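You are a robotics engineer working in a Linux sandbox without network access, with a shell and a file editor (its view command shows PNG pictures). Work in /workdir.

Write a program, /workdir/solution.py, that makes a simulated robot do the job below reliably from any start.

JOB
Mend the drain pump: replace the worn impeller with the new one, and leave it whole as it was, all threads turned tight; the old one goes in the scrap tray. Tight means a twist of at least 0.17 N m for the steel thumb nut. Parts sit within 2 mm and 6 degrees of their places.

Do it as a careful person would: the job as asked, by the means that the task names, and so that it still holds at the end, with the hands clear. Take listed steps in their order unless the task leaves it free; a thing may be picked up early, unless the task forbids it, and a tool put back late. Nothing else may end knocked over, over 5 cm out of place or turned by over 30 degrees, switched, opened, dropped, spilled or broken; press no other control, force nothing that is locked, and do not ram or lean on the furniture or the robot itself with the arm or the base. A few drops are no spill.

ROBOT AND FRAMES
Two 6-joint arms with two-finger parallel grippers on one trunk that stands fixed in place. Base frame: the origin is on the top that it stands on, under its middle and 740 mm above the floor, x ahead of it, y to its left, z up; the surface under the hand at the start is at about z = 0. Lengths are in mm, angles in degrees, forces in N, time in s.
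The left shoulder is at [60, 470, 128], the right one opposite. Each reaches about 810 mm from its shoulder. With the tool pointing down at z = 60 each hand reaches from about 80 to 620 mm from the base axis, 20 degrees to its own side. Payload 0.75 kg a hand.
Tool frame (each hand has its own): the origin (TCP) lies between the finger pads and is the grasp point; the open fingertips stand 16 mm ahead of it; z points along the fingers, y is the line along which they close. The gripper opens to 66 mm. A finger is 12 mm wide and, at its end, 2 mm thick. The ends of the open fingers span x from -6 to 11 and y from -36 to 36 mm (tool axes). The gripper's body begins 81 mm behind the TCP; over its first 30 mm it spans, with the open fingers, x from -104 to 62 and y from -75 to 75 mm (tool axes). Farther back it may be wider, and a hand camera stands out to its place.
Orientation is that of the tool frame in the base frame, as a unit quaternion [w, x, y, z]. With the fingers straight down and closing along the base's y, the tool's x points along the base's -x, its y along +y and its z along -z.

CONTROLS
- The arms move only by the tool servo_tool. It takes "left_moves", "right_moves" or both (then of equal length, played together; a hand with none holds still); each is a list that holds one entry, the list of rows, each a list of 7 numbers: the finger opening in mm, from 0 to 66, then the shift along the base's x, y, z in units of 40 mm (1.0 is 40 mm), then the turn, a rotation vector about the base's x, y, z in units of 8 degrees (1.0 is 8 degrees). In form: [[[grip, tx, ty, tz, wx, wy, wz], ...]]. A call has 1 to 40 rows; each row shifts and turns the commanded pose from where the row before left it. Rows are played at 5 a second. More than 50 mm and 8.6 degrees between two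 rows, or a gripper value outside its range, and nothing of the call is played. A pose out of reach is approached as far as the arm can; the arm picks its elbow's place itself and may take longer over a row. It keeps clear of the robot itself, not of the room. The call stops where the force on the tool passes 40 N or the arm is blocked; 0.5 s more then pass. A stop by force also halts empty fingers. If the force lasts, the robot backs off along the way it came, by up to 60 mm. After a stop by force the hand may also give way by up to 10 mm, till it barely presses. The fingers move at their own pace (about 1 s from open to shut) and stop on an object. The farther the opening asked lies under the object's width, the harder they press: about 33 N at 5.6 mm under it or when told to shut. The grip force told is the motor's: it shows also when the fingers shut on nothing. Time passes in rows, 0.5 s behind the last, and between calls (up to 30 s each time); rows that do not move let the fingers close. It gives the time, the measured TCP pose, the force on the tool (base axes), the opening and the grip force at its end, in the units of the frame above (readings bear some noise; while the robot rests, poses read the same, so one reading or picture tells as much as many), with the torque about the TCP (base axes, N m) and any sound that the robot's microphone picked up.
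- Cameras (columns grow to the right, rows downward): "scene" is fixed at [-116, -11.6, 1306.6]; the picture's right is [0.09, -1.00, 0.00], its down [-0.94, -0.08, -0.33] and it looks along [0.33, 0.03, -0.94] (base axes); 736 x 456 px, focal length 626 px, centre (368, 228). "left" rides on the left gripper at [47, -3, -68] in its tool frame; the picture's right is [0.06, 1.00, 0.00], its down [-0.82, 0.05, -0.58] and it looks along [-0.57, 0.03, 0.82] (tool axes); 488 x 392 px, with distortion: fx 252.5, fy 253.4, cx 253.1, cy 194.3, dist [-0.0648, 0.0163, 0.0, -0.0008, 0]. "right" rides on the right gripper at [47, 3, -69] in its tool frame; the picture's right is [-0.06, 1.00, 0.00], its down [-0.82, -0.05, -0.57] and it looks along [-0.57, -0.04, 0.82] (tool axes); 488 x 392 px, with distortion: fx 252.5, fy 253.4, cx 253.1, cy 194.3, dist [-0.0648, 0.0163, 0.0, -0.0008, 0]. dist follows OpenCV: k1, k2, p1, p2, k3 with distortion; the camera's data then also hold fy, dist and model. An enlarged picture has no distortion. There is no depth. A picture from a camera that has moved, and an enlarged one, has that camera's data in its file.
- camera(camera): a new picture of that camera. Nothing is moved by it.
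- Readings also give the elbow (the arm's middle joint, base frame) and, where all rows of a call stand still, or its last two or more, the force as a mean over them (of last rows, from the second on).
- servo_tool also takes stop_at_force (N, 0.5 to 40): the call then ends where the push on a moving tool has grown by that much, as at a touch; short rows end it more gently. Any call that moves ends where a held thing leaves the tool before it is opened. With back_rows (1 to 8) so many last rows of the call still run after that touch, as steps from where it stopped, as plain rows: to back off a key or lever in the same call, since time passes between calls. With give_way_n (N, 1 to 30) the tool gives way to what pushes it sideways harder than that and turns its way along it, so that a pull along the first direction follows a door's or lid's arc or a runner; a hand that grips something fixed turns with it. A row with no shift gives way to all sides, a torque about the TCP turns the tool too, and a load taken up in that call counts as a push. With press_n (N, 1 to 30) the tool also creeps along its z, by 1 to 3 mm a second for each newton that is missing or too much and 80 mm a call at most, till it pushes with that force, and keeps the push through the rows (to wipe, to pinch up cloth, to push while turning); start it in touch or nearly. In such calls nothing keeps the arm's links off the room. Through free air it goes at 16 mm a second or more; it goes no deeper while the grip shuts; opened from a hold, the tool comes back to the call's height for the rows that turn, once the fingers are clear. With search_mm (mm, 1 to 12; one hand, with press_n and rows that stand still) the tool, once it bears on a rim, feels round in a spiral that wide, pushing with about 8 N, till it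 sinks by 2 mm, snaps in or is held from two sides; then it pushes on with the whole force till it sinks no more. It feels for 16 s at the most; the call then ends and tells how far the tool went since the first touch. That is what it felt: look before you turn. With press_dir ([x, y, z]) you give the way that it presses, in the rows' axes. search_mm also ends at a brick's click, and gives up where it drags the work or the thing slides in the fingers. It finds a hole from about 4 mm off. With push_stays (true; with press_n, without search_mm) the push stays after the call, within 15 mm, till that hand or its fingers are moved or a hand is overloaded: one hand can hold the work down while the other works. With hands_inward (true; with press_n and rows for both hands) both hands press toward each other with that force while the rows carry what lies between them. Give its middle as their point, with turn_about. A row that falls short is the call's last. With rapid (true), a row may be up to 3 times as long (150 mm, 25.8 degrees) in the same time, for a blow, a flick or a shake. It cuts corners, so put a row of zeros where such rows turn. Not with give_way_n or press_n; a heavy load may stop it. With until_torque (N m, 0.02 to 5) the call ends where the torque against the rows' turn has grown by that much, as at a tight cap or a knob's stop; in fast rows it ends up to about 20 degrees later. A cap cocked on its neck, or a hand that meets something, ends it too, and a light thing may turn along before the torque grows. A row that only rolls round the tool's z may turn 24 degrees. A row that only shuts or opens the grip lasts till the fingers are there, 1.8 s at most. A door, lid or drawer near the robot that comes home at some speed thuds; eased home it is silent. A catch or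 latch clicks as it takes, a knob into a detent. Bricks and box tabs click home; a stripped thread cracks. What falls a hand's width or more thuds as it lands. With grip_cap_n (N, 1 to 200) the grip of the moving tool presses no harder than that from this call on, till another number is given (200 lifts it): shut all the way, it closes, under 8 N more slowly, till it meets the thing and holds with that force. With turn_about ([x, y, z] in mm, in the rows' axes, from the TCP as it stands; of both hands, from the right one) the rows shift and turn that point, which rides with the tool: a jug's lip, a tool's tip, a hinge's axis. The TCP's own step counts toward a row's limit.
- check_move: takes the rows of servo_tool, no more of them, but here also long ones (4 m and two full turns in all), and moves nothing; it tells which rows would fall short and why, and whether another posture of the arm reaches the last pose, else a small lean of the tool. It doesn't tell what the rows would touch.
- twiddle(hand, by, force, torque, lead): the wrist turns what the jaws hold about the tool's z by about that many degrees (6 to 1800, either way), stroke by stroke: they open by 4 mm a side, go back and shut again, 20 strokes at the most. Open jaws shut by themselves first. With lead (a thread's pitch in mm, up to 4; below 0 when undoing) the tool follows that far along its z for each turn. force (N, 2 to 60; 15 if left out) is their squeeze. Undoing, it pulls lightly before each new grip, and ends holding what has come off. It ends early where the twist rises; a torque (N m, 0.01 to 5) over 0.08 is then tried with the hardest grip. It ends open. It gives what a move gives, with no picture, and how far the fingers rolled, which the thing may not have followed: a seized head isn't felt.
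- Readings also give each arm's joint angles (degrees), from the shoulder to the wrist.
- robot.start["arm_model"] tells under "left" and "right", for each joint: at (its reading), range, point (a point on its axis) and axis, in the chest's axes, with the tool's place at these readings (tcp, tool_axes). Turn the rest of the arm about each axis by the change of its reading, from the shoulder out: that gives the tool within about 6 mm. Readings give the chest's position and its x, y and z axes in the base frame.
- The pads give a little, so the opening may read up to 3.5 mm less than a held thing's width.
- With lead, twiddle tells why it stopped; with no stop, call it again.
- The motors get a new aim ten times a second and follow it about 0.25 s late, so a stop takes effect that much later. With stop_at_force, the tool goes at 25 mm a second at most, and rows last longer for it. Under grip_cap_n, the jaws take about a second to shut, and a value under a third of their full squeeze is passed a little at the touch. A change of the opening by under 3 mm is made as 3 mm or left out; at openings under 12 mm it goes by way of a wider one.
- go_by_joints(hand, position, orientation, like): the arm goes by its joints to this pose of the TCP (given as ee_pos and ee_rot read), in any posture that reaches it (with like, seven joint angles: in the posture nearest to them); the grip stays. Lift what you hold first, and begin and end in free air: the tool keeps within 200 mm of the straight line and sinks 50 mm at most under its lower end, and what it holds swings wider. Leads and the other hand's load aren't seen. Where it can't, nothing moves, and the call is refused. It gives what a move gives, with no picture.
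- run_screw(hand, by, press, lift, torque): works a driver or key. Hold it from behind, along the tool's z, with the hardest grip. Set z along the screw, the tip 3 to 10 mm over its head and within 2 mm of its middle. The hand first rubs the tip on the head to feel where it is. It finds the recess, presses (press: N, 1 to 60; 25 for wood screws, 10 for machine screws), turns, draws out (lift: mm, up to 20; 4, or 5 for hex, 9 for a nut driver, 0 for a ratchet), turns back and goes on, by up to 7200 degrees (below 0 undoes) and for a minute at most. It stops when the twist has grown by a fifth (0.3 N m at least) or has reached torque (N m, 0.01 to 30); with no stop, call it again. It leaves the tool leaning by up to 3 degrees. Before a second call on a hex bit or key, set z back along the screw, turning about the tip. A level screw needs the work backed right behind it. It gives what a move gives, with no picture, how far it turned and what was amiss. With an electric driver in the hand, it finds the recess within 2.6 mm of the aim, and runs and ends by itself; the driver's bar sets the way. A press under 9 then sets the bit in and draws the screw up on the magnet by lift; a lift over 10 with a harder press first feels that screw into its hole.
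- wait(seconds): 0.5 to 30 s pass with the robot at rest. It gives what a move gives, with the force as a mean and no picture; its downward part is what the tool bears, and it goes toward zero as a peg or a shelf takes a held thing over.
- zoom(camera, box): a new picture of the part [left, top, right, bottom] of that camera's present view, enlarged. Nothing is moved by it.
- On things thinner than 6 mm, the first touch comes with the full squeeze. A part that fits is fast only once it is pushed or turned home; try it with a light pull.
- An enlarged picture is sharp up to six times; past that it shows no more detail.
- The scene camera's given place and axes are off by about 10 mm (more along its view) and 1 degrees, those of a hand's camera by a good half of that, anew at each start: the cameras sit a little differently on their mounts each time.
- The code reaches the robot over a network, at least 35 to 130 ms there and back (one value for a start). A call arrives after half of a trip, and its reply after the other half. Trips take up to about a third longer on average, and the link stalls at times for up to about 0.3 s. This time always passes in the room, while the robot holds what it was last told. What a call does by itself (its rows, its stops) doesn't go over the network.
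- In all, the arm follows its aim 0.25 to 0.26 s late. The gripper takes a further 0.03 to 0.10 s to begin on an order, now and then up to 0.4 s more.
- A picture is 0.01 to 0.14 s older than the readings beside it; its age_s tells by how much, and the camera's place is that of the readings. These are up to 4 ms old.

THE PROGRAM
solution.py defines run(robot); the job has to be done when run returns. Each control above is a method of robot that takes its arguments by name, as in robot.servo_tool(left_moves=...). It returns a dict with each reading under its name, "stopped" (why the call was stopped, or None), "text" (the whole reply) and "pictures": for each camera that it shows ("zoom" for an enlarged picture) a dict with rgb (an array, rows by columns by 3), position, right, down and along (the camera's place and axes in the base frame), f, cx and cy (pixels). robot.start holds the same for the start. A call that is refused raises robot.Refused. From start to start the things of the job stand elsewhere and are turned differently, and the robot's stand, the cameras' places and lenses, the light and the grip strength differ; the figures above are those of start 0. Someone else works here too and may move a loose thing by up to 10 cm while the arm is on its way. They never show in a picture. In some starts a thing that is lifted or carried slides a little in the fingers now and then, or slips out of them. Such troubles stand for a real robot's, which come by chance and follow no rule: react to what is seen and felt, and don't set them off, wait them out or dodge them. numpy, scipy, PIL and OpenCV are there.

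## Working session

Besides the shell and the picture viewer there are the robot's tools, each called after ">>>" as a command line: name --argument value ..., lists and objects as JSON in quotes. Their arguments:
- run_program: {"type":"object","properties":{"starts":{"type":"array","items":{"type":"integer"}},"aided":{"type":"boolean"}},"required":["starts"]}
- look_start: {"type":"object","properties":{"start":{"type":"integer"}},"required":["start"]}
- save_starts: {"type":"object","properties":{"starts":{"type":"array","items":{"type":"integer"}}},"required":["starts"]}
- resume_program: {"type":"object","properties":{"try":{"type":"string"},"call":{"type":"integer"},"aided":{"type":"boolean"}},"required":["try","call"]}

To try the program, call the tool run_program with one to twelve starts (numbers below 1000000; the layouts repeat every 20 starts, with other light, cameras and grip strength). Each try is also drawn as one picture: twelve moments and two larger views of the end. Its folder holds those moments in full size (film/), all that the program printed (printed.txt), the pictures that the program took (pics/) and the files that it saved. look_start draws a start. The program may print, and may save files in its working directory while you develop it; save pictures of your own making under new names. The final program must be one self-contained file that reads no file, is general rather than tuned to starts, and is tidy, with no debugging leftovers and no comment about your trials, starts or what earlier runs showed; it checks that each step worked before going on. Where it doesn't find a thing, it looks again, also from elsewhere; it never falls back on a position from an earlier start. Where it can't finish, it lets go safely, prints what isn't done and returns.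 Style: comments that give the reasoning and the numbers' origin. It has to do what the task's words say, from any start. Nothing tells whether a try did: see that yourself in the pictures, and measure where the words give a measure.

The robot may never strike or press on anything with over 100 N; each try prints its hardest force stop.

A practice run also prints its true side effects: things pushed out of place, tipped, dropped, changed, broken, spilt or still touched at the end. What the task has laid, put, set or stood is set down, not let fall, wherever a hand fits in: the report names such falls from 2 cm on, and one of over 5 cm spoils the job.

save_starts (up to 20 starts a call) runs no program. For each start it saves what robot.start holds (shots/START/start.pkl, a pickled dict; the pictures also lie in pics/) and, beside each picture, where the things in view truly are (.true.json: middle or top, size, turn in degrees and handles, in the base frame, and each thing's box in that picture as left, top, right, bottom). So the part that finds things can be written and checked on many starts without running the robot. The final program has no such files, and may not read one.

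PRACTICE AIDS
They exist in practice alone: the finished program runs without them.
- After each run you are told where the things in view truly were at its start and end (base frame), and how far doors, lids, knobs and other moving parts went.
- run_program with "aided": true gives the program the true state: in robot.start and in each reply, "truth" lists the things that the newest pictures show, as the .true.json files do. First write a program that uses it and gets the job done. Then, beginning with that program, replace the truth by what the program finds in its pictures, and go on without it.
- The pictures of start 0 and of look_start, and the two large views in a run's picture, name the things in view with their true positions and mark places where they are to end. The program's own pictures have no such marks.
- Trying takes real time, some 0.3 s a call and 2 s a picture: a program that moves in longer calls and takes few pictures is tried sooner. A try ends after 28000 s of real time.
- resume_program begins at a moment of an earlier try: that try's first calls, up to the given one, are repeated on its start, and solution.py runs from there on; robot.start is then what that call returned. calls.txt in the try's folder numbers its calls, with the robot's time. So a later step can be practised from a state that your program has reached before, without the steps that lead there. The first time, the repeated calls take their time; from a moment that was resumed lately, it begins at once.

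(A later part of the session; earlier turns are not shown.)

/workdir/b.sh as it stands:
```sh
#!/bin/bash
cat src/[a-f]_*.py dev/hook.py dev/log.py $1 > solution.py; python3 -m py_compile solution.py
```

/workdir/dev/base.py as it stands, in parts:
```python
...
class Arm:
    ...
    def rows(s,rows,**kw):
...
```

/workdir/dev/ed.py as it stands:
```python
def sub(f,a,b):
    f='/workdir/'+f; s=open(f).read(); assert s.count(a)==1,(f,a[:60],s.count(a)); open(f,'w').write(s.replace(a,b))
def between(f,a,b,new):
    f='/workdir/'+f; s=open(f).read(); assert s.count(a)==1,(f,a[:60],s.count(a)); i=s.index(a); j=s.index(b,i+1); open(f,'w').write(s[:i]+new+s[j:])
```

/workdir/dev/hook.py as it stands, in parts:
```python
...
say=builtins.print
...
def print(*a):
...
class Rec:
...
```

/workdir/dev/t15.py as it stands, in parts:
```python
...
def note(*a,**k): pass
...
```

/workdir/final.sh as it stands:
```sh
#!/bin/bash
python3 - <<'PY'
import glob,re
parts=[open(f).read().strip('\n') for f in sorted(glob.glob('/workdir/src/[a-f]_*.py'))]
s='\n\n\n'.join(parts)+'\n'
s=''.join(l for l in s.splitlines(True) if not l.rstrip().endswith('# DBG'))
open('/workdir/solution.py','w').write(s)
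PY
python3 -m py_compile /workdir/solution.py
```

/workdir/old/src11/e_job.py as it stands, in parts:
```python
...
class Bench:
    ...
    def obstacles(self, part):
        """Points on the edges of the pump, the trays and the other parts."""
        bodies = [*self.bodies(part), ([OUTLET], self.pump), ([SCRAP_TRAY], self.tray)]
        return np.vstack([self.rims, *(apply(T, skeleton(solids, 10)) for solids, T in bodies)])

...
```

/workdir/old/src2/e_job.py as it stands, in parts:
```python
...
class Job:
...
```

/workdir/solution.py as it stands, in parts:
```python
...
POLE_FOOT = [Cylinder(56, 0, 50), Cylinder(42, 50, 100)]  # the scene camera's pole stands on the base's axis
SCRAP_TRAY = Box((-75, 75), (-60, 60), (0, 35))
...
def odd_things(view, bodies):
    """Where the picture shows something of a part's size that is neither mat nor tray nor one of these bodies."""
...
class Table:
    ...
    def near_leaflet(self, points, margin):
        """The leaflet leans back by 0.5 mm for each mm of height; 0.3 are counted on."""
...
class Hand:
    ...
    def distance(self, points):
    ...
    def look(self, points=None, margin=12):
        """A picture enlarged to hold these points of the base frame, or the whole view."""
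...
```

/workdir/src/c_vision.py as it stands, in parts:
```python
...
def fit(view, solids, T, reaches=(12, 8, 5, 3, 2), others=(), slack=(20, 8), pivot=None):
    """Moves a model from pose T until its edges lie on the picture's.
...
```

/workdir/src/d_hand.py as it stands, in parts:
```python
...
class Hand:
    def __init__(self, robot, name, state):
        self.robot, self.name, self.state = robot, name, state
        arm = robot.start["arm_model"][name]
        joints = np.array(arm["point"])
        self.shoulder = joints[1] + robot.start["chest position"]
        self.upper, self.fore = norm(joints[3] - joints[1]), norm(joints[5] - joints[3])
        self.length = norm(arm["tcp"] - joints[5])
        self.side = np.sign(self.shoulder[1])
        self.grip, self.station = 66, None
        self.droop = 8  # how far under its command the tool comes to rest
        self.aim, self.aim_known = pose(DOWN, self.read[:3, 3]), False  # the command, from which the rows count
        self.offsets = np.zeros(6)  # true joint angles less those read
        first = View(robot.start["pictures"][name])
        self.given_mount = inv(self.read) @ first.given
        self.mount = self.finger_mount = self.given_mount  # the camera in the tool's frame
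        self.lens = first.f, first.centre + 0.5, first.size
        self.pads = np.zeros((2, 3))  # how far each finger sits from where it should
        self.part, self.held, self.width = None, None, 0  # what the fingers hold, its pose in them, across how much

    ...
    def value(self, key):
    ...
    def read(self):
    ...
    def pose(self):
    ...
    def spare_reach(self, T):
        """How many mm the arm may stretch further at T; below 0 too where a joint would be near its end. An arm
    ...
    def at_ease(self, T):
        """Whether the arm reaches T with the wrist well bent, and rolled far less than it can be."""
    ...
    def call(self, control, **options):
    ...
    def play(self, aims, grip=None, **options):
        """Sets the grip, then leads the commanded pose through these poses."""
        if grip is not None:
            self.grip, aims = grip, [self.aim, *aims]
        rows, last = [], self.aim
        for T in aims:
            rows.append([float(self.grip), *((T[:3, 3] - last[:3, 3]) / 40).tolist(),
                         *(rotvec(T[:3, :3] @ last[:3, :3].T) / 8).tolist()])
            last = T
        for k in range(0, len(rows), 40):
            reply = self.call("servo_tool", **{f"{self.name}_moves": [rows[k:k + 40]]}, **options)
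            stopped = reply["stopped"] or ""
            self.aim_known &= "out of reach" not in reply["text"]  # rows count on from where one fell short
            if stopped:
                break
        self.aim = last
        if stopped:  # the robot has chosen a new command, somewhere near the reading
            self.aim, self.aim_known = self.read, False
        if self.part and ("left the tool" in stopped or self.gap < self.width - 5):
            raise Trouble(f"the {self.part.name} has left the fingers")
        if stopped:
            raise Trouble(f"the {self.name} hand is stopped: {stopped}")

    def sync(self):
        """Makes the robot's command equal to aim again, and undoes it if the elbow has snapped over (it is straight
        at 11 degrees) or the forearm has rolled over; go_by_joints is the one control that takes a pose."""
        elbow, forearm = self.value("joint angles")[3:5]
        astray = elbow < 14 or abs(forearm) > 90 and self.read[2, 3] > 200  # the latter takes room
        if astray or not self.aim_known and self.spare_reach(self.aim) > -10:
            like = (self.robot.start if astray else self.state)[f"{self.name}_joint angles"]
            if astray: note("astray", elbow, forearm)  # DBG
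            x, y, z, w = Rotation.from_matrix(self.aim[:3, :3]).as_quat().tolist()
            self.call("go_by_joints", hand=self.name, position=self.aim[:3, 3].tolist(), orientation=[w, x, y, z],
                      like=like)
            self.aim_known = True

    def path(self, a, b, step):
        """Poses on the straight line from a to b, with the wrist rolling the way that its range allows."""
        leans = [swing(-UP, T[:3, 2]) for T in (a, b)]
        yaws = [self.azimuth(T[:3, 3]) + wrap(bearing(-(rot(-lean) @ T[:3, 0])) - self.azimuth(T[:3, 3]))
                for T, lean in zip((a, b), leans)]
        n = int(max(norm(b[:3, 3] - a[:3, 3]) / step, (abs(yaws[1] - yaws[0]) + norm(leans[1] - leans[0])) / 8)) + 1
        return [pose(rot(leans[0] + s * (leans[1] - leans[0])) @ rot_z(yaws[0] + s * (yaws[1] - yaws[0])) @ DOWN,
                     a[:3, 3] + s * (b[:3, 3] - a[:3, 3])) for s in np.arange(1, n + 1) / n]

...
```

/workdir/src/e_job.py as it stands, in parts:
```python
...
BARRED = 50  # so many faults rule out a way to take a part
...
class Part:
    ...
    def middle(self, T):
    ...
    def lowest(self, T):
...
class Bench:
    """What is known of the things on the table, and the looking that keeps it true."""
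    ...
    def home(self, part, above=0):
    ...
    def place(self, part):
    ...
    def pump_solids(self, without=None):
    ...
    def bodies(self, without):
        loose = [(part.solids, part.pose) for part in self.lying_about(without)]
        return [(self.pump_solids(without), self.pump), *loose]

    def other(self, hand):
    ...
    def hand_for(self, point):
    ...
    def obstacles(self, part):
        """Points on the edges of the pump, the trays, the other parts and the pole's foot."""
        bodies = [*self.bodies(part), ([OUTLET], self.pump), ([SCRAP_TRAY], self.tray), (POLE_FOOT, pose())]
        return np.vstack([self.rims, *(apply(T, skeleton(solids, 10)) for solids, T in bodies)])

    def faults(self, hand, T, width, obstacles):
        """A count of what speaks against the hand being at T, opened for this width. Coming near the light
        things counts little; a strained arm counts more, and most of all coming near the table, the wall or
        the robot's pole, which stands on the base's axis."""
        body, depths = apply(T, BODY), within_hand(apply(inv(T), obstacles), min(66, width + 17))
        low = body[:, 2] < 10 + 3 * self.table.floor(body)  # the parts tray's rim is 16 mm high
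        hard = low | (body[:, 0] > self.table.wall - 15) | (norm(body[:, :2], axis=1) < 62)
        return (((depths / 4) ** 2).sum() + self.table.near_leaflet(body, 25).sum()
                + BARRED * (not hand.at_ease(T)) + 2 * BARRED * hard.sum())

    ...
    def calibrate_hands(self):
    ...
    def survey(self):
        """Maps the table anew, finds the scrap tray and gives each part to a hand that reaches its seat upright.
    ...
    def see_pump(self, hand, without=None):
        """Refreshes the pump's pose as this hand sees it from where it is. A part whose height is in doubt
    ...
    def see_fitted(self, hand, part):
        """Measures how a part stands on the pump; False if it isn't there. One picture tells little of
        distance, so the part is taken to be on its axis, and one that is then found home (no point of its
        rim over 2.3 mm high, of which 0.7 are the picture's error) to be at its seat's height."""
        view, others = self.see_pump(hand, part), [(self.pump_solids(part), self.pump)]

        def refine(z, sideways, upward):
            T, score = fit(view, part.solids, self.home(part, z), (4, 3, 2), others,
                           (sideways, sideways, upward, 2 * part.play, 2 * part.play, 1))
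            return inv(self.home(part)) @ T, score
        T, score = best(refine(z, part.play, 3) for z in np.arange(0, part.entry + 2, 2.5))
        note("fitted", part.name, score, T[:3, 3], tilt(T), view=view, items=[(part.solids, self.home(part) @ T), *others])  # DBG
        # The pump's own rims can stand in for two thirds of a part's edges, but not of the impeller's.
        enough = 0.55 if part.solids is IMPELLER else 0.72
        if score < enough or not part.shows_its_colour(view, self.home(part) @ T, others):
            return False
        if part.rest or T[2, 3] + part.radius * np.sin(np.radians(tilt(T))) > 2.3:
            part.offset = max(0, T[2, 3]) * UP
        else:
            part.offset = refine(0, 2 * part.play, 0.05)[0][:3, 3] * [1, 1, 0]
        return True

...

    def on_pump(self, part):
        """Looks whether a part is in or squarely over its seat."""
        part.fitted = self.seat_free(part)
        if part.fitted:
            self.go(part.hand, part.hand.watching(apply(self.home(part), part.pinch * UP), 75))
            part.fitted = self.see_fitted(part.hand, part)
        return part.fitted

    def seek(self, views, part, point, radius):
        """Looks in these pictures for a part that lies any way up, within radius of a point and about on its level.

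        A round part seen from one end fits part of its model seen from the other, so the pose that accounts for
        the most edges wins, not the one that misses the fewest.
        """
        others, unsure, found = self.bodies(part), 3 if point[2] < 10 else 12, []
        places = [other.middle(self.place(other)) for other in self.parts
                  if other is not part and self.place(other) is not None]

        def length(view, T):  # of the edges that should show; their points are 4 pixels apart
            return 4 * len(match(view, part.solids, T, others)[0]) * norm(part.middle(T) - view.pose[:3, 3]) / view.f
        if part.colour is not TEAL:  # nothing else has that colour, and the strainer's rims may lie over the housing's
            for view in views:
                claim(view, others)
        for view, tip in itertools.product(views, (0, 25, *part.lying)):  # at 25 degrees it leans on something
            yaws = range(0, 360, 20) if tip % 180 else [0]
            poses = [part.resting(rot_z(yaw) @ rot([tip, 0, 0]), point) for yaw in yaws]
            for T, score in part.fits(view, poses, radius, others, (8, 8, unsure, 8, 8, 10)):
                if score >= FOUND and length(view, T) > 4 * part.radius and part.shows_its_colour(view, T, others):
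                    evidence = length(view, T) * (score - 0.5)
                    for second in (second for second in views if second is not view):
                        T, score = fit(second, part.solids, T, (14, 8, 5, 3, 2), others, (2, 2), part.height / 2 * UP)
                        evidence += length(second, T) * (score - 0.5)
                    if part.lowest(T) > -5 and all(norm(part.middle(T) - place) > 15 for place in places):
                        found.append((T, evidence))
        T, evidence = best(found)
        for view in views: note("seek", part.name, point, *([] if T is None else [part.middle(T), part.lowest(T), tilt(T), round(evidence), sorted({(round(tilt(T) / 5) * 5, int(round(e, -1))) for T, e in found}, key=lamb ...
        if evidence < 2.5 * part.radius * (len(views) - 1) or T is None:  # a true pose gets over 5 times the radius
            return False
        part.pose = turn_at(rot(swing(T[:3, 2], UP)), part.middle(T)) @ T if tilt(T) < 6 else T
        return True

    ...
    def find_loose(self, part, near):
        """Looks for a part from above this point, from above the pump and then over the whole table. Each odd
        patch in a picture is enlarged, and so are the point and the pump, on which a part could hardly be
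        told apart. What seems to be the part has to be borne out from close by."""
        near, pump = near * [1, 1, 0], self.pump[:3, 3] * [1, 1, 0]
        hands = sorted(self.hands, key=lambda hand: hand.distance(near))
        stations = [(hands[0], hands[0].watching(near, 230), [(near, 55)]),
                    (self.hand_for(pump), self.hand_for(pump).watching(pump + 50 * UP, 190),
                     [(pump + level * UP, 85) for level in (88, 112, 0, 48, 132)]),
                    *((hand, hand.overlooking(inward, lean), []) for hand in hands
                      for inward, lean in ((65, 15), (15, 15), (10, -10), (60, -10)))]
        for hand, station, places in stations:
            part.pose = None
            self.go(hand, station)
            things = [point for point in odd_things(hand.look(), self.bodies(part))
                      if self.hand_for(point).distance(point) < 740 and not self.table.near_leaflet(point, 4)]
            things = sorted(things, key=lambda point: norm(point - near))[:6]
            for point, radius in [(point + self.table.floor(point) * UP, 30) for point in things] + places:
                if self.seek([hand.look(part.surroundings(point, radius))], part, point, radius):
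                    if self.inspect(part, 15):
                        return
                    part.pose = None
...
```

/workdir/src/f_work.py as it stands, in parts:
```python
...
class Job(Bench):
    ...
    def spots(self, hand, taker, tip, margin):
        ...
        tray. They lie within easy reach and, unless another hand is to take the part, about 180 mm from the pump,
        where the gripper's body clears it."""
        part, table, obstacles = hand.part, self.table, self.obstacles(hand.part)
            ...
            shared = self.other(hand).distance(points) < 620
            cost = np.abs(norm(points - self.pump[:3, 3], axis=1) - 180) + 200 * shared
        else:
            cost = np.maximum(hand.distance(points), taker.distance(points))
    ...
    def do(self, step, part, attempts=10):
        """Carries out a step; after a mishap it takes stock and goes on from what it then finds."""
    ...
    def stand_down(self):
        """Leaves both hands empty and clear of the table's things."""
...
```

```bash
cd /workdir && cat > /tmp/e3.py <<'EOF'
exec(open('/workdir/dev/ed.py').read())
# nut check
sub('src/e_job.py','''        view, others = self.see_pump(hand, part), [(self.pump_solids(part), self.pump)]

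        def refine(z, sideways, upward):
            T, score = fit(view, part.solids, self.home(part, z), (4, 3, 2), others,
''','''        view, others = self.see_pump(hand, part), [(self.pump_solids(part), self.pump)]
        reaches = (8, 6, 4, 3, 2) if part in self.nuts else (4, 3, 2)  # out at a stud, the pump's fit errs by 4 pixels

        def refine(z, sideways, upward):
            T, score = fit(view, part.solids, self.home(part, z), reaches, others,
''')
# pole
sub('src/e_job.py','''        return [(self.pump_solids(without), self.pump), *loose]
''','''        return [(self.pump_solids(without), self.pump), *loose, (POLE_FOOT, pose())]
''')
sub('src/e_job.py','''([SCRAP_TRAY], self.tray), (POLE_FOOT, pose())]''','''([SCRAP_TRAY], self.tray)]''')
sub('src/e_job.py','''                    if part.lowest(T) > -5 and all(norm(part.middle(T) - place) > 15 for place in places):
                        found.append((T, evidence))
''','''                    if self.has_room(part, T):
                        found.append((T, evidence))
''')
sub('src/e_job.py','''        places = [other.middle(self.place(other)) for other in self.parts
                  if other is not part and self.place(other) is not None]

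        def length''','''
        def length''')
sub('src/e_job.py','''    def on_pump(self, part):''','''    def has_room(self, part, T):
        """Whether the part can be at T: not under the mat, in the pole's foot, which is as grey, or in another part."""
        middles = [other.middle(self.place(other)) for other in self.parts
                   if other is not part and self.place(other) is not None]
        return (part.lowest(T) > -5 and norm(part.middle(T)[:2]) > POLE_FOOT[0].r + 4
                and all(norm(part.middle(T) - middle) > 15 for middle in middles))

    def on_pump(self, part):''')
sub('src/e_job.py','''        the robot's pole, which stands on the base's axis."""''','''        the robot's pole, which stands on the base's axis, or getting behind that."""''')
sub('src/e_job.py','''                + BARRED * (not hand.at_ease(T)) + 2 * BARRED * hard.sum())''','''                + BARRED * (not hand.at_ease(T)) + 2 * BARRED * (hard.sum() + (T[0, 3] < 0)))''')
# sync
between('src/d_hand.py','''        for k in range(0, len(rows), 40):''','''        if self.part and ("left the tool"''',
'''        self.fell_short = False
        for k in range(0, len(rows), 40):
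            reply = self.call("servo_tool", **{f"{self.name}_moves": [rows[k:k + 40]]}, **options)
            self.fell_short |= "out of reach" in reply["text"]
            if reply["stopped"]:
                break
        self.aim = last
        self.aim_known &= not self.fell_short  # the rows count on from where the arm got to
        self.check(reply["stopped"] or "")

    def check(self, stopped):
        """Raises Trouble if a move was stopped or has lost the held part."""
        if stopped:  # the robot has chosen a new command, somewhere near the reading
            self.aim, self.aim_known = self.read, False
''')
between('src/d_hand.py','''    def sync(self):''','''    def path(self''',
'''    def sync(self):
        """Makes the robot's command equal to aim again, and undoes it if the elbow has snapped over (it is straight
        at 11 degrees) or the forearm has rolled over. go_by_joints is the one control that takes a pose. It swings
        the arm round for one that the rows have fallen short of, so that is never asked of it."""
        elbow, forearm = self.value("joint angles")[3:5]
        astray = elbow < 14 or abs(forearm) > 90 and self.read[2, 3] > 200  # the latter takes room
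        in_reach = not self.fell_short and self.spare_reach(self.aim) > -10
        if astray or in_reach and not self.aim_known:
            like = (self.robot.start if astray else self.state)[f"{self.name}_joint angles"]
            if astray: note("astray", elbow, forearm)  # DBG
            x, y, z, w = Rotation.from_matrix(self.aim[:3, :3]).as_quat().tolist()
            reply = self.call("go_by_joints", hand=self.name, position=self.aim[:3, 3].tolist(),
                              orientation=[w, x, y, z], like=like)
            self.aim_known = True
            self.check(reply["stopped"] or "")

''')
sub('src/d_hand.py','''        self.offsets = np.zeros(6)''','''        self.fell_short = False  # whether a row of the last move was out of reach
        self.offsets = np.zeros(6)''')
# shorter carries
sub('src/f_work.py','''        where the gripper's body clears it."""''','''        where the gripper's body clears it, on the side of the part's seat, so that it isn't carried across."""''')
sub('src/f_work.py','''            cost = np.abs(norm(points - self.pump[:3, 3], axis=1) - 180) + 200 * shared
''','''            way = norm((points - self.home(part)[:3, 3])[:, :2], axis=1)
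            cost = np.abs(norm(points - self.pump[:3, 3], axis=1) - 180) + 0.7 * way + 200 * shared
''')
EOF
python3 /tmp/e3.py && sed -n '/    def play/,/    def path/p' src/d_hand.py; sed -n '/^def claim/,/^def /p' src/c_vision.py; ./final.sh; awk 'length>120' solution.py; cp old/final2.py solution.py; cat dev/t17.py | head -50
```

```text
    def play(self, aims, grip=None, **options):
        """Sets the grip, then leads the commanded pose through these poses."""
        if grip is not None:
            self.grip, aims = grip, [self.aim, *aims]
        rows, last = [], self.aim
        for T in aims:
            rows.append([float(self.grip), *((T[:3, 3] - last[:3, 3]) / 40).tolist(),
                         *(rotvec(T[:3, :3] @ last[:3, :3].T) / 8).tolist()])
            last = T
        self.fell_short = False
        for k in range(0, len(rows), 40):
            reply = self.call("servo_tool", **{f"{self.name}_moves": [rows[k:k + 40]]}, **options)
            self.fell_short |= "out of reach" in reply["text"]
            if reply["stopped"]:
                break
        self.aim = last
        self.aim_known &= not self.fell_short  # the rows count on from where the arm got to
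        self.check(reply["stopped"] or "")

    def check(self, stopped):
        """Raises Trouble if a move was stopped or has lost the held part."""
        if stopped:  # the robot has chosen a new command, somewhere near the reading
            self.aim, self.aim_known = self.read, False
        if self.part and ("left the tool" in stopped or self.gap < self.width - 5):
            raise Trouble(f"the {self.part.name} has left the fingers")
        if stopped:
            raise Trouble(f"the {self.name} hand is stopped: {stopped}")

    def sync(self):
        """Makes the robot's command equal to aim again, and undoes it if the elbow has snapped over (it is straight
        at 11 degrees) or the forearm has rolled over. go_by_joints is the one control that takes a pose. It swings
        the arm round for one that the rows have fallen short of, so that is never asked of it."""
        elbow, forearm = self.value("joint angles")[3:5]
        astray = elbow < 14 or abs(forearm) > 90 and self.read[2, 3] > 200  # the latter takes room
        in_reach = not self.fell_short and self.spare_reach(self.aim) > -10
        if astray or in_reach and not self.aim_known:
            like = (self.robot.start if astray else self.state)[f"{self.name}_joint angles"]
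            if astray: note("astray", elbow, forearm)  # DBG
            x, y, z, w = Rotation.from_matrix(self.aim[:3, :3]).as_quat().tolist()
            reply = self.call("go_by_joints", hand=self.name, position=self.aim[:3, 3].tolist(),
                              orientation=[w, x, y, z], like=like)
            self.aim_known = True
            self.check(reply["stopped"] or "")

    def path(self, a, b, step):
def claim(view, bodies):
    """Keeps the edges of these bodies, where the picture shows them, from being taken for something else's."""
    for solids, T in bodies:
        T, score = fit(view, solids, T, (8, 5, 3, 2), slack=(3, 1))
        for pixel in match(view, solids, T, spacing=1)[1] if score > 0.45 else ():
            cv2.circle(view.unclaimed, np.round(pixel).astype(int), 2, 0, -1)


def colour_masks(rgb):
src=open('/workdir/dev/t10.py').read(); exec(src[:src.index('def setup')]); exec(src[src.index('def newpos'):src.index('def play')])
from multiprocessing import Pool
RUNS={int(r.split('start')[1].split('/')[0])%20:os.path.dirname(r) for r in sorted(glob.glob('/workdir/runs/03[78]*/ck_0.pkl')+glob.glob('/workdir/runs/04[024]*/ck_0.pkl'))}
def one(i):
    class R: start=pickle.load(open('/workdir/shots/%d/start.pkl'%i,'rb'))
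    job=Sim(R()); job.log=[]; job.spots_=[]; d=pickle.load(open(RUNS[i]+'/ck_0.pkl','rb')); job.pump,job.tray=d['job']['pump'],d['job']['tray']
    job.table=Table.__new__(Table); job.table.__dict__.update(d['table'])
    for p,x in zip(job.parts,d['parts']): p.hand=getattr(job,x['hand'])
    job.new.pose=shift(*newpos(i),4); t=time.time()
    try:
        for p in (*job.nuts,job.cover,job.strainer): job.take(p.hand,p); job.put_down(p.hand,job.free_spot(p.hand))
        job.fetch(job.worn); job.worn.pose=job.tray@shift(z=4); job.holder(job.worn).part=None; job.log.append('|')
        for p in (job.new,job.strainer,job.cover,*job.nuts):
            job.fetch(p)
            if p is job.cover: job.log.append('(roll %.0f)'%p.hand.roll(job.home(p)@inv(p.hand.held)))
            p.hand.part=None; p.fitted=True
    except Trouble as e: job.log.append(str(e))
    P=np.array([T[:3,3] for _,T in job.spots_])
    return '%d %.0fs %s  pole %.0f shoulder %.0f'%(i,time.time()-t,' '.join(job.log),norm(P[:,:2],axis=1).min(),min(h.distance(P).min() for h in job.hands))
with Pool(4) as pool: print('\n'.join(pool.map(one,sorted(RUNS))))
```

```bash
cd /workdir && cat > /tmp/e4.py <<'EOF'
exec(open('/workdir/dev/ed.py').read())
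sub('src/f_work.py','''            way = norm((points - self.home(part)[:3, 3])[:, :2], axis=1)
            cost = np.abs(norm(points - self.pump[:3, 3], axis=1) - 180) + 0.7 * way + 200 * shared
''','''            from_pump, from_seat = (norm((points - T[:3, 3])[:, :2], axis=1) for T in (self.pump, self.home(part)))
            cost = np.abs(from_pump - 180) + (from_seat - from_pump) + 200 * shared
''')
sub('src/d_hand.py','''go_by_joints is the one control that takes a pose. It swings
        the arm round for one that the rows have fallen short of, so that is never asked of it."""''','''go_by_joints is the one control that takes a pose; for one
        that the rows have fallen short of it may swing the whole arm round, so a mere sync waits for the next."""''')
EOF
python3 /tmp/e4.py; sed -i "s/    return '%d %.0fs %s  pole %.0f shoulder %.0f'%(i,time.time()-t,' '.join(job.log),norm(P\[:,:2\],axis=1).min(),min(h.distance(P).min() for h in job.hands))/    return '%d %s pole %.0f sh %.0f pump %s nuts %s'%(i,' '.join(job.log),norm(P[:,:2],axis=1).min(),min(h.distance(P).min() for h in job.hands),job.pump[:2,3].round().astype(int),P[:2,:2].round().astype(int).tolist())/" dev/t17.py; python3 dev/t17.py 2>&1 | cut -c1-170; cat dev/drop.py dev/slip.py
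```

```text
0 Lth Rth Rco Rst Rwo | Lne Rne Rst Rco (roll 0) Lth Rth pole 208 sh 341 pump [369  -9] nuts [[256, 128], [448, -256]]
1 Rth Rth Rco Rst Rwo | Lne Rne Rst Rco (roll -0) Rth Rth pole 200 sh 316 pump [185 -85] nuts [[352, -80], [368, -400]]
2 Lth Rth Lco Lst Lwo Rwo | Lne Lst Lco (roll -0) Lth Rth pole 208 sh 372 pump [367  14] nuts [[432, 176], [256, -128]]
3 Lth Lth Lco Lst Lwo Rwo | Lne Lst Lco (roll 0) Lth Lth pole 163 sh 326 pump [321 104] nuts [[432, 208], [160, 144]]
4 Rth Rth Rco Rst Rwo | Lne Rne Rst Rco (roll 0) Rth Rth pole 198 sh 340 pump [332 -35] nuts [[192, -144], [256, -192]]
5 Lth Rth Rco Rst Rwo | Lne Rne Rst Rco (roll -0) Lth Rth pole 192 sh 323 pump [293 -28] nuts [[352, 144], [224, -192]]
6 Lth Lth Lco Lst Lwo Rwo | Lne Lst Lco (roll 0) Lth Lth pole 195 sh 304 pump [318  81] nuts [[160, 144], [208, -64]]
7 Rth Rth Rco Rst Rwo | Lne Rne Rst Rco (roll -0) Rth Rth pole 208 sh 274 pump [373 -72] nuts [[208, -144], [304, -240]]
8 Lth Lth Lco Lst Rwo | Lne Lst Lco (roll -0) Lth Lth pole 249 sh 316 pump [252  16] nuts [[384, 144], [176, 176]]
9 Lth Lth Lco Lst Lwo Rwo | Lne Lst Lco (roll -0) Lth Lth pole 198 sh 300 pump [305  50] nuts [[160, 144], [192, -64]]
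10 Rth Rth Rco Rst Rwo | Lne Rne/7 Rst Rco (roll 0) Rth Rth pole 193 sh 296 pump [279 -49] nuts [[368, -208], [224, -224]]
11 Lth Lth Lco Lst Lwo Rwo | Lne Lst Lco (roll -0) Lth Lth pole 208 sh 331 pump [325  86] nuts [[432, 224], [160, 144]]
12 Lth Lth Lco Lst Lwo Rwo | Lne Lst Lco (roll 0) Lth Lth pole 193 sh 297 pump [243  49] nuts [[384, 160], [160, 144]]
13 Rth Rth Rco Rst Rwo | Lne Rne Rst Rco (roll -0) Rth Rth pole 161 sh 340 pump [ 211 -140] nuts [[352, -224], [400, -384]]
14 Lth Lth Lco Lst Rwo | Lne Lst Lco (roll -0) Lth Lth pole 238 sh 297 pump [235  14] nuts [[400, 80], [176, 160]]
15 Lth Rth Rco Rst Rwo | Lne Rne Rst Rco (roll 0) Lth Rth pole 208 sh 346 pump [396 -35] nuts [[432, 144], [272, -160]]
16 Lth Rth Lco Lst Lwo Rwo | Lne Lst Lco (roll -0) Lth Rth pole 209 sh 358 pump [334  14] nuts [[208, 144], [240, -144]]
17 Lth Rth Lco Lst Lwo Rwo | Lne Lst Lco (roll -0) Lth Rth pole 208 sh 341 pump [375  38] nuts [[256, 176], [224, -144]]
18 Lth Lth Lco Lst Lwo Rwo | Lne Lst Lco (roll -0) Lth Lth pole 208 sh 300 pump [293  72] nuts [[160, 160], [432, 80]]
19 Lth Lth Lco Lst Lwo Rwo | Lne Lst Lco (roll 0) Lth Lth pole 198 sh 341 pump [281  64] nuts [[432, 160], [160, 144]]
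def toss(job, part, rng, kind):
    hand = job.holder(part)
    for _ in range(400):
        if kind == 1:
            point = job.home(part)[:3, 3] * [1, 1, 0] + heading(rng.uniform(0, 360)) * rng.uniform(5, 30) + ((140 if job.cover.fitted else 115) + 15) * UP
            T, angle = job.standing(hand, point) @ inv(hand.held), rng.uniform(0, 15)
        else:
            if _ == 0: spot = next(job.spots(hand, hand, int(norm(swing(-UP, hand.held[:3, 2]))), 50), None); spot = job.free_spot(hand) if spot is None else spot
            T, angle = tool(spot[:3, 3] + rng.uniform(70, 110) * UP, hand.azimuth(spot[:3, 3]) + rng.choice(TURNS)), rng.uniform(55, 85)
        T = turn_at(rot(T[:3, 1] * rng.choice([-1, 1]) * angle), apply(T, PINCH)) @ T
        if not job.faults(hand, T, hand.width, job.obstacles(part)) and abs(hand.posture(T)[3] @ hand.posture(T)[2]) > 0.5 and (kind != 2 or tilt(T @ hand.held) > 100 - _ / 10): break
    job.go(hand, T)
    part.pose, hand.part = job.place(part), None
    hand.set_grip(66); hand.set_grip(60)
    print('TOSSED', part.name, kind, tilt(part.pose), part.pose[:3, 3], Rec.me.n)
def exercise(job, part, rng, kinds):
    for kind in kinds:
        state = {'tossed': False}
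        def step(part):
            if part.fitted and part in job.nuts and part.rise < 5: job.unscrew(part.hand, part)
            if kind == 2 and not state['tossed']:
                if part.fitted: job.take(part.hand, part); job.put_down(part.hand, job.free_spot(part.hand))
                job.grasps = lambda *a: (w for w in Job.grasps(job, *a) if abs(w[0]) > 30)
                try: job.take(job.hand_for(part.pose[:3, 3]), part)
                finally: del job.grasps
            else: job.fetch(part)
            if not state['tossed']:
                state['tossed'] = True; toss(job, part, rng, kind); raise Trouble('tossed')
            Rec.me.loose(); print('GOT', part.name, Rec.me.n); hand = job.holder(part)
            job.put_down(hand, job.free_spot(hand))
        job.do(step, part)
@guarded
def run(robot):
    seed = int(abs(robot.start['left_ee_pos'][0]) * 1000); rng = np.random.default_rng(seed)
    robot = Rec(robot); job = Job(robot); t0 = time.time()
    try:
        job.calibrate_hands(); job.survey(); map_picture(job); job.do(job.find_spare, job.new)
        PLAN(job, rng)
        say('DONE')
    except Trouble as e: say('TROUBLE', e, robot.n); print('TROUBLE', e); save_job(job, 'end')
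    print('real', time.time() - t0)
_play = Hand.play
SL = {'n': 0, 'rng': None}
def play(self, aims, grip=None, **o):
    if SL['rng'] is None: SL['rng'] = np.random.default_rng(int(abs(self.robot.start['left_ee_pos'][0]) * 1000) + int(self.robot.start['pictures']['left']['rgb'].sum()))
    rng = SL['rng']
    if self.part and grip is None and len(aims) and SL['n'] < 4 and rng.random() < (0.06 if len(aims) > 3 else 0.01):
        SL['n'] += 1; k = rng.integers(1, len(aims) + 1); _play(self, aims[:k], **o)
        part, self.part = self.part, None
        print('INJECT', part.name, Rec.me.n, (self.pose @ self.held)[:3, 3])
        _play(self, [self.aim], min(66, self.width + 12)); _play(self, [self.aim], 0); self.part = part
        raise Trouble('inj ' + part.name)
    return _play(self, aims, grip, **o)
Hand.play = play
```

```bash
cd /workdir && cat > dev/d4.py <<'EOF'
import copy
_go=Bench.go
def go(self,hand,target,**k):
    if norm(target[:2,3])<190: print(Rec.me.n,'NEARPOLE',hand.name,target[:3,3])
    _go(self,hand,target,**k)
Bench.go=go
@guarded
def run(robot):
    robot=Rec(robot); job=Job(robot); job.calibrate_hands(); job.survey(); job.do(job.find_spare,job.new)
    for real,near in ((job.nuts[1],np.array([190.,25,0])),(job.worn,np.array([170.,-60,0]))):
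        ghost=copy.copy(real); ghost.fitted=False; ghost.pose=None; job.parts.append(ghost)
        try: job.find_loose(ghost,near); say('FOUND',ghost.name,ghost.pose[:3,3])
        except Trouble as t: say(t,robot.n)
        job.parts.remove(ghost) if False else job.parts.pop()
    job.stand_down()
EOF
grep -n "@dataclass" -A2 src/e_job.py; ./b.sh dev/d4.py
```

```text
12:@dataclass(eq=False)
13-class Part:
14-    name: str
```

>>> run_program --starts '[212,213,214,201]' --aided true

```text
start 212: the program ran to its end; ended at 379 s after 211 calls; force stops 0; side effects: none; picture: runs/050_start212/film.png
truly, at the start (base frame, mm): pump motor middle [244.0, 44.0, 56.0], turned -156.0 degrees; new impeller middle [347.0, 300.0, 18.0], turned -89.0 degrees; pump cover middle [243.0, 47.0, 113.0], turned -156.0 degrees; steel thumb nut middle [298.0, 71.0, 103.0], turned -156.0 degrees; steel thumb nut middle [188.0, 23.0, 103.0], turned -156.0 degrees; scrap tray top [330.0, -272.0, 4.0], turned -89.0 degrees; scrap tray middle [330.0, -272.0, 18.0], turned -89.0 degrees; pump leaflet middle [562.0, -23.0, 133.0], turned -104.0 degrees; pump parts tray middle [336.0, 360.0, 8.0], turned -89.0 degrees
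truly, at the end (base frame, mm): pump motor middle [244.0, 44.0, 56.0], turned -156.0 degrees; new impeller middle [347.0, 300.0, 18.0], turned -89.0 degrees; pump cover middle [243.0, 47.0, 113.0], turned -156.0 degrees; steel thumb nut middle [298.0, 71.0, 103.0], turned -156.0 degrees; steel thumb nut middle [188.0, 23.0, 103.0], turned -156.0 degrees; scrap tray top [330.0, -272.0, 4.0], turned -89.0 degrees; pump parts tray middle [336.0, 360.0, 8.0], turned -89.0 degrees; scrap tray middle [330.0, -272.0, 18.0], turned -89.0 degrees
the thumb nut is not to be found 143
the worn impeller is not to be found 208

start 213: the program ran to its end; ended at 365 s after 202 calls; force stops 0; side effects: none; picture: runs/050_start213/film.png
truly, at the start (base frame, mm): pump motor middle [224.0, -141.0, 56.0], turned -61.0 degrees; new impeller middle [307.0, 217.0, 18.0], turned -90.0 degrees; pump cover middle [221.0, -143.0, 113.0], turned -61.0 degrees; steel thumb nut middle [192.0, -90.0, 103.0], turned -61.0 degrees; steel thumb nut middle [249.0, -195.0, 103.0], turned -61.0 degrees; scrap tray top [272.0, -342.0, 4.0], turned -88.0 degrees; scrap tray middle [272.0, -342.0, 18.0], turned -88.0 degrees; pump parts tray middle [297.0, 277.0, 8.0], turned -90.0 degrees; pump leaflet middle [509.0, -129.0, 133.0], turned -75.0 degrees
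truly, at the end (base frame, mm): pump motor middle [224.0, -141.0, 56.0], turned -61.0 degrees; new impeller middle [307.0, 217.0, 18.0], turned -90.0 degrees; pump cover middle [221.0, -143.0, 113.0], turned -61.0 degrees; steel thumb nut middle [192.0, -90.0, 103.0], turned -61.0 degrees; steel thumb nut middle [249.0, -195.0, 103.0], turned -61.0 degrees; scrap tray top [272.0, -342.0, 4.0], turned -88.0 degrees; scrap tray middle [272.0, -342.0, 18.0], turned -88.0 degrees; pump parts tray middle [297.0, 277.0, 8.0], turned -90.0 degrees; pump leaflet middle [509.0, -129.0, 133.0], turned -75.0 degrees
the thumb nut is not to be found 145
the worn impeller is not to be found 199

start 214: the program ran to its end; ended at 392 s after 217 calls; force stops 0; side effects: none; picture: runs/050_start214/film.png
truly, at the start (base frame, mm): pump motor middle [235.0, 12.0, 56.0], turned -157.0 degrees; new impeller middle [368.0, 311.0, 18.0], turned -81.0 degrees; pump cover middle [234.0, 15.0, 113.0], turned -157.0 degrees; steel thumb nut middle [289.0, 39.0, 103.0], turned -157.0 degrees; steel thumb nut middle [179.0, -8.0, 103.0], turned -157.0 degrees; scrap tray top [417.0, -258.0, 4.0], turned -72.0 degrees; scrap tray middle [417.0, -258.0, 18.0], turned -72.0 degrees; pump leaflet middle [610.0, 50.0, 133.0], turned -90.0 degrees; pump parts tray middle [348.0, 368.0, 8.0], turned -81.0 degrees
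truly, at the end (base frame, mm): pump motor middle [235.0, 12.0, 56.0], turned -157.0 degrees; new impeller middle [368.0, 311.0, 18.0], turned -81.0 degrees; pump cover middle [234.0, 15.0, 113.0], turned -157.0 degrees; steel thumb nut middle [289.0, 39.0, 103.0], turned -157.0 degrees; steel thumb nut middle [179.0, -8.0, 103.0], turned -157.0 degrees; scrap tray top [417.0, -258.0, 4.0], turned -72.0 degrees; pump parts tray middle [348.0, 368.0, 8.0], turned -81.0 degrees; scrap tray middle [417.0, -258.0, 18.0], turned -72.0 degrees
the thumb nut is not to be found 150
the worn impeller is not to be found 214

start 201: the program ran to its end; ended at 349 s after 204 calls; force stops 0; side effects: none; picture: runs/050_start201/film.png
truly, at the start (base frame, mm): pump motor middle [185.0, -84.0, 56.0], turned -98.0 degrees; new impeller middle [310.0, 265.0, 18.0], turned -90.0 degrees; pump cover middle [182.0, -84.0, 113.0], turned -98.0 degrees; steel thumb nut middle [190.0, -25.0, 103.0], turned -98.0 degrees; steel thumb nut middle [174.0, -143.0, 103.0], turned -98.0 degrees; scrap tray top [298.0, -265.0, 4.0], turned -94.0 degrees; pump parts tray middle [300.0, 325.0, 8.0], turned -90.0 degrees; scrap tray middle [298.0, -265.0, 18.0], turned -94.0 degrees; pump leaflet middle [530.0, -114.0, 133.0], turned -84.0 degrees
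truly, at the end (base frame, mm): pump motor middle [185.0, -84.0, 56.0], turned -98.0 degrees; new impeller middle [310.0, 265.0, 18.0], turned -90.0 degrees; pump cover middle [182.0, -84.0, 113.0], turned -98.0 degrees; steel thumb nut middle [190.0, -25.0, 103.0], turned -98.0 degrees; steel thumb nut middle [174.0, -143.0, 103.0], turned -98.0 degrees; scrap tray top [298.0, -265.0, 4.0], turned -94.0 degrees; pump parts tray middle [300.0, 325.0, 8.0], turned -90.0 degrees; scrap tray middle [298.0, -265.0, 18.0], turned -94.0 degrees
the thumb nut is not to be found 139
the worn impeller is not to be found 201
```

```bash
cd /workdir; grep -H "NEARPOLE\|out of reach\|astray\|resync\|stopped" runs/050_*/log.txt | cut -c6-200; for d in runs/050_*; do echo $d $(grep -c go_by $d/calls.txt) $(grep " seek " $d/log.txt | grep -c "\[(") ; done; grep -h " seek " runs/050_*/log.txt | grep "\[(" | sed 's/  */ /g' | cut -c1-130 | grep -v "new imp" | head -30
```

```text
050_start212/log.txt:69 NEARPOLE left [165.05  67.61 191.28]
050_start212/log.txt:75 NEARPOLE left [158.95  73.69 207.58]
050_start212/log.txt:82 NEARPOLE left [166.9   55.31 164.79]
050_start213/log.txt:98 NEARPOLE right [  19.57 -149.85  195.68]
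050_start214/log.txt:63 NEARPOLE right [162.66 -33.62 111.23]
050_start214/log.txt:76 NEARPOLE left [152.1   33.72 192.21]
050_start214/log.txt:89 NEARPOLE left [156.08  17.91 165.76]
runs/050_start201 2 11
runs/050_start212 2 10
runs/050_start213 2 10
runs/050_start214 2 12
52 88 seek thumb nut [ 247.45 -249.56 0. ] [ 233.56 -234.4 9.3 ] 0.66 0.78 6 [(0, 10)]
73 127 seek thumb nut [468.82 99.76 0. ] [458.8 76.48 10.46] -0.06 53.32 32 [(55, 30), (90, 20)]
78 149 seek thumb nut [458.8 76.48 0. ] [447.34 86.86 9.47] -2.35 81.76 -52 [(85, -50), (80, -50)]
78 149 seek thumb nut [458.8 76.48 0. ] [447.34 86.86 9.47] -2.35 81.76 -52 [(85, -50), (80, -50)]
95 182 seek thumb nut [168.94 426.22 0. ] [157.88 424.22 11.46] -1.23 98.67 35 [(100, 30), (20, 20)]
99 192 seek thumb nut [157.88 424.22 0. ] [165.41 431.19 16.18] 4.36 82.76 -29 [(85, -30)]
99 192 seek thumb nut [157.88 424.22 0. ] [165.41 431.19 16.18] 4.36 82.76 -29 [(85, -30)]
122 225 seek thumb nut [ 327.21 -344.47 4. ] [ 317.46 -354.73 13.28] 0.48 99.75 33 [(100, 30)]
52 92 seek thumb nut [331.95 226.59 0. ] [317.8 240.5 8.32] -0.56 3.03 13 [(5, 10), (25, 10)]
69 121 seek thumb nut [240.57 49.03 88. ] [195.04 66.84 91.28] 79.46 82.53 82 [(85, 80), (100, 80)]
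75 143 seek thumb nut [240.57 49.03 112. ] [188.93 72.64 107.58] 94.97 97.92 29 [(100, 30)]
82 159 seek thumb nut [240.57 49.03 48. ] [196.88 54.39 64.79] 52.97 82.82 59 [(85, 60), (100, 50), (100, 40)]
88 177 seek thumb nut [240.57 49.03 132. ] [278.99 -26.63 147.04] 136.36 44.93 22 [(45, 20)]
123 241 seek thumb nut [ 280.25 -177.39 0. ] [ 264.01 -199.24 11.43] -0.3 90.47 12 [(90, 10)]
165 313 seek worn impeller [ 266. -259.99 0. ] [ 259.78 -284.37 14.21] -0.02 124.11 36 [(125, 40), (120, 20)]
64 109 seek thumb nut [ 212.11 -139.18 88. ] [ 248.33 -123.27 94.97] 82.96 92.63 32 [(95, 30)]
70 127 seek thumb nut [ 212.11 -139.18 112. ] [ 207.45 -200.16 100.68] 88.99 90.09 49 [(90, 50), (95, 20)]
76 144 seek thumb nut [ 212.11 -139.18 0. ] [ 218.85 -190.48 11.38] -0.39 90.71 29 [(90, 30)]
82 157 seek thumb nut [ 212.11 -139.18 48. ] [ 220.19 -193.7 57.91] 46.13 90.82 31 [(90, 30)]
88 173 seek thumb nut [ 212.11 -139.18 132. ] [ 287.69 -119.55 143.29] 132.86 23.22 52 [(25, 50), (5, 40), (175, 40), (25, 30)]
98 194 seek thumb nut [-119.85 -160.4 0. ] [-115.28 -175.52 11.53] -0.25 75.66 57 [(75, 60), (105, 30)]
104 217 seek thumb nut [ 205.84 -345.2 0. ] [ 199.76 -334.6 11.7 ] -0.77 96.57 30 [(95, 30)]
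52 93 seek thumb nut [ 368.92 -304.04 0. ] [ 365.92 -302.9 11.75] -1.4 103.47 51 [(105, 50)]
60 116 seek thumb nut [190. 25. 0.] [187.44 -16.71 11.23] -0.55 85.76 48 [(85, 50)]
76 142 seek thumb nut [233.77 14.37 88. ] [182.01 31.39 92.21] 79.38 99.98 63 [(100, 60), (0, 10)]
83 169 seek thumb nut [233.77 14.37 0. ] [250.26 49.49 10.81] 0.37 23.58 13 [(25, 10)]
87 178 seek thumb nut [250.26 49.49 0.37] [253.89 49.97 10.27] -0.24 49.05 -7 [(50, -10), (50, -20), (0, -30)]
87 178 seek thumb nut [250.26 49.49 0.37] [253.89 49.97 10.27] -0.24 49.05 -7 [(50, -10), (50, -20), (0, -30)]
89 183 seek thumb nut [233.77 14.37 48. ] [185.98 15.56 65.76] 52.9 100.33 57 [(100, 60), (180, 20), (50, 20)]
106 213 seek thumb nut [ 266.73 -570.24 0. ] [ 250.29 -572.07 11.09] -0.61 90.24 101 [(90, 100), (90, 60), (50, 30), (5, 30)]
```

```bash
cd /workdir && cat > /tmp/e5.py <<'EOF'
exec(open('/workdir/dev/ed.py').read())
sub('src/e_job.py','''            things = [point for point in odd_things(hand.look(), self.bodies(part))
                      if self.hand_for(point).distance(point) < 740 and not self.table.near_leaflet(point, 4)]
''','''            things = [point for point in odd_things(hand.look(), self.bodies(part)) if point[0] > 0
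                      and self.hand_for(point).distance(point) < 740 and not self.table.near_leaflet(point, 4)]
''')
EOF
python3 /tmp/e5.py; ./final.sh; awk 'length>120' solution.py; python3 - <<'EOF'
import ast,collections
t=ast.parse(open('/workdir/solution.py').read()); defs=[];uses=collections.Counter()
for n in ast.walk(t):
    if isinstance(n,(ast.FunctionDef,ast.ClassDef)): defs.append(n.name)
    if isinstance(n,(ast.Name,ast.Attribute)):
        k=n.id if isinstance(n,ast.Name) else n.attr
        if isinstance(n.ctx,ast.Load): uses[k]+=1
        else: defs.append(k)
print('unused',sorted({d for d in defs if not uses[d]}))
import builtins
imported={a.asname or a.name for n in ast.walk(t) if isinstance(n,(ast.Import,ast.ImportFrom)) for a in n.names}
args={a.arg for n in ast.walk(t) if isinstance(n,ast.arguments) for a in n.args+n.kwonlyargs+[x for x in (n.vararg,n.kwarg) if x]}|{n.name for n in ast.walk(t) if isinstance(n,ast.ExceptHandler)}
print('undefined',{n.id for n in ast.walk(t) if isinstance(n,ast.Name)}-set(defs)-imported-args-set(dir(builtins)))
EOF
diff old/final2.py solution.py | grep '^>' | cut -c1-130; md5sum solution.py; cp solution.py old/final3.py; cp -r src old/src14; ls runs | sed 's/.*start//' | sort -n | uniq | awk '$1>200' | tr '\n' ' '
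```

```text
unused ['_', '__init__', '__post_init__', 'run']
undefined set()
>         self.fell_short = False  # whether a row of the last move was out of reach
>         self.fell_short = False
>             self.fell_short |= "out of reach" in reply["text"]
>             if reply["stopped"]:
>         self.aim_known &= not self.fell_short  # the rows count on from where the arm got to
>         self.check(reply["stopped"] or "")
> 
>     def check(self, stopped):
>         """Raises Trouble if a move was stopped or has lost the held part."""
>         at 11 degrees) or the forearm has rolled over. go_by_joints is the one control that takes a pose; for one
>         that the rows have fallen short of it may swing the whole arm round, so a mere sync waits for the next."""
>         in_reach = not self.fell_short and self.spare_reach(self.aim) > -10
>         if astray or in_reach and not self.aim_known:
>             reply = self.call("go_by_joints", hand=self.name, position=self.aim[:3, 3].tolist(),
>                               orientation=[w, x, y, z], like=like)
>             self.check(reply["stopped"] or "")
>         return [(self.pump_solids(without), self.pump), *loose, (POLE_FOOT, pose())]
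>         bodies = [*self.bodies(part), ([OUTLET], self.pump), ([SCRAP_TRAY], self.tray)]
>         the robot's pole, which stands on the base's axis, or getting behind that."""
>                 + BARRED * (not hand.at_ease(T)) + 2 * BARRED * (hard.sum() + (T[0, 3] < 0)))
>         reaches = (8, 6, 4, 3, 2) if part in self.nuts else (4, 3, 2)  # out at a stud, the pump's fit errs by 4 pixels
>             T, score = fit(view, part.solids, self.home(part, z), reaches, others,
>     def has_room(self, part, T):
>         """Whether the part can be at T: not under the mat, in the pole's foot, which is as grey, or in another part."""
>         middles = [other.middle(self.place(other)) for other in self.parts
>                    if other is not part and self.place(other) is not None]
>         return (part.lowest(T) > -5 and norm(part.middle(T)[:2]) > POLE_FOOT[0].r + 4
>                 and all(norm(part.middle(T) - middle) > 15 for middle in middles))
> 
>                     if self.has_room(part, T):
>             things = [point for point in odd_things(hand.look(), self.bodies(part)) if point[0] > 0
>                       and self.hand_for(point).distance(point) < 740 and not self.table.near_leaflet(point, 4)]
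>         where the gripper's body clears it, on the side of the part's seat, so that it isn't carried across."""
>             from_pump, from_seat = (norm((points - T[:3, 3])[:, :2], axis=1) for T in (self.pump, self.home(part)))
>             cost = np.abs(from_pump - 180) + (from_seat - from_pump) + 200 * shared
fb6aa0a0fbf1ab2f05db07a0ea016b14  solution.py
201 202 203 204 205 206 207 208 209 210 211 212 213 214 215 216 217 218 219 224 235 
```

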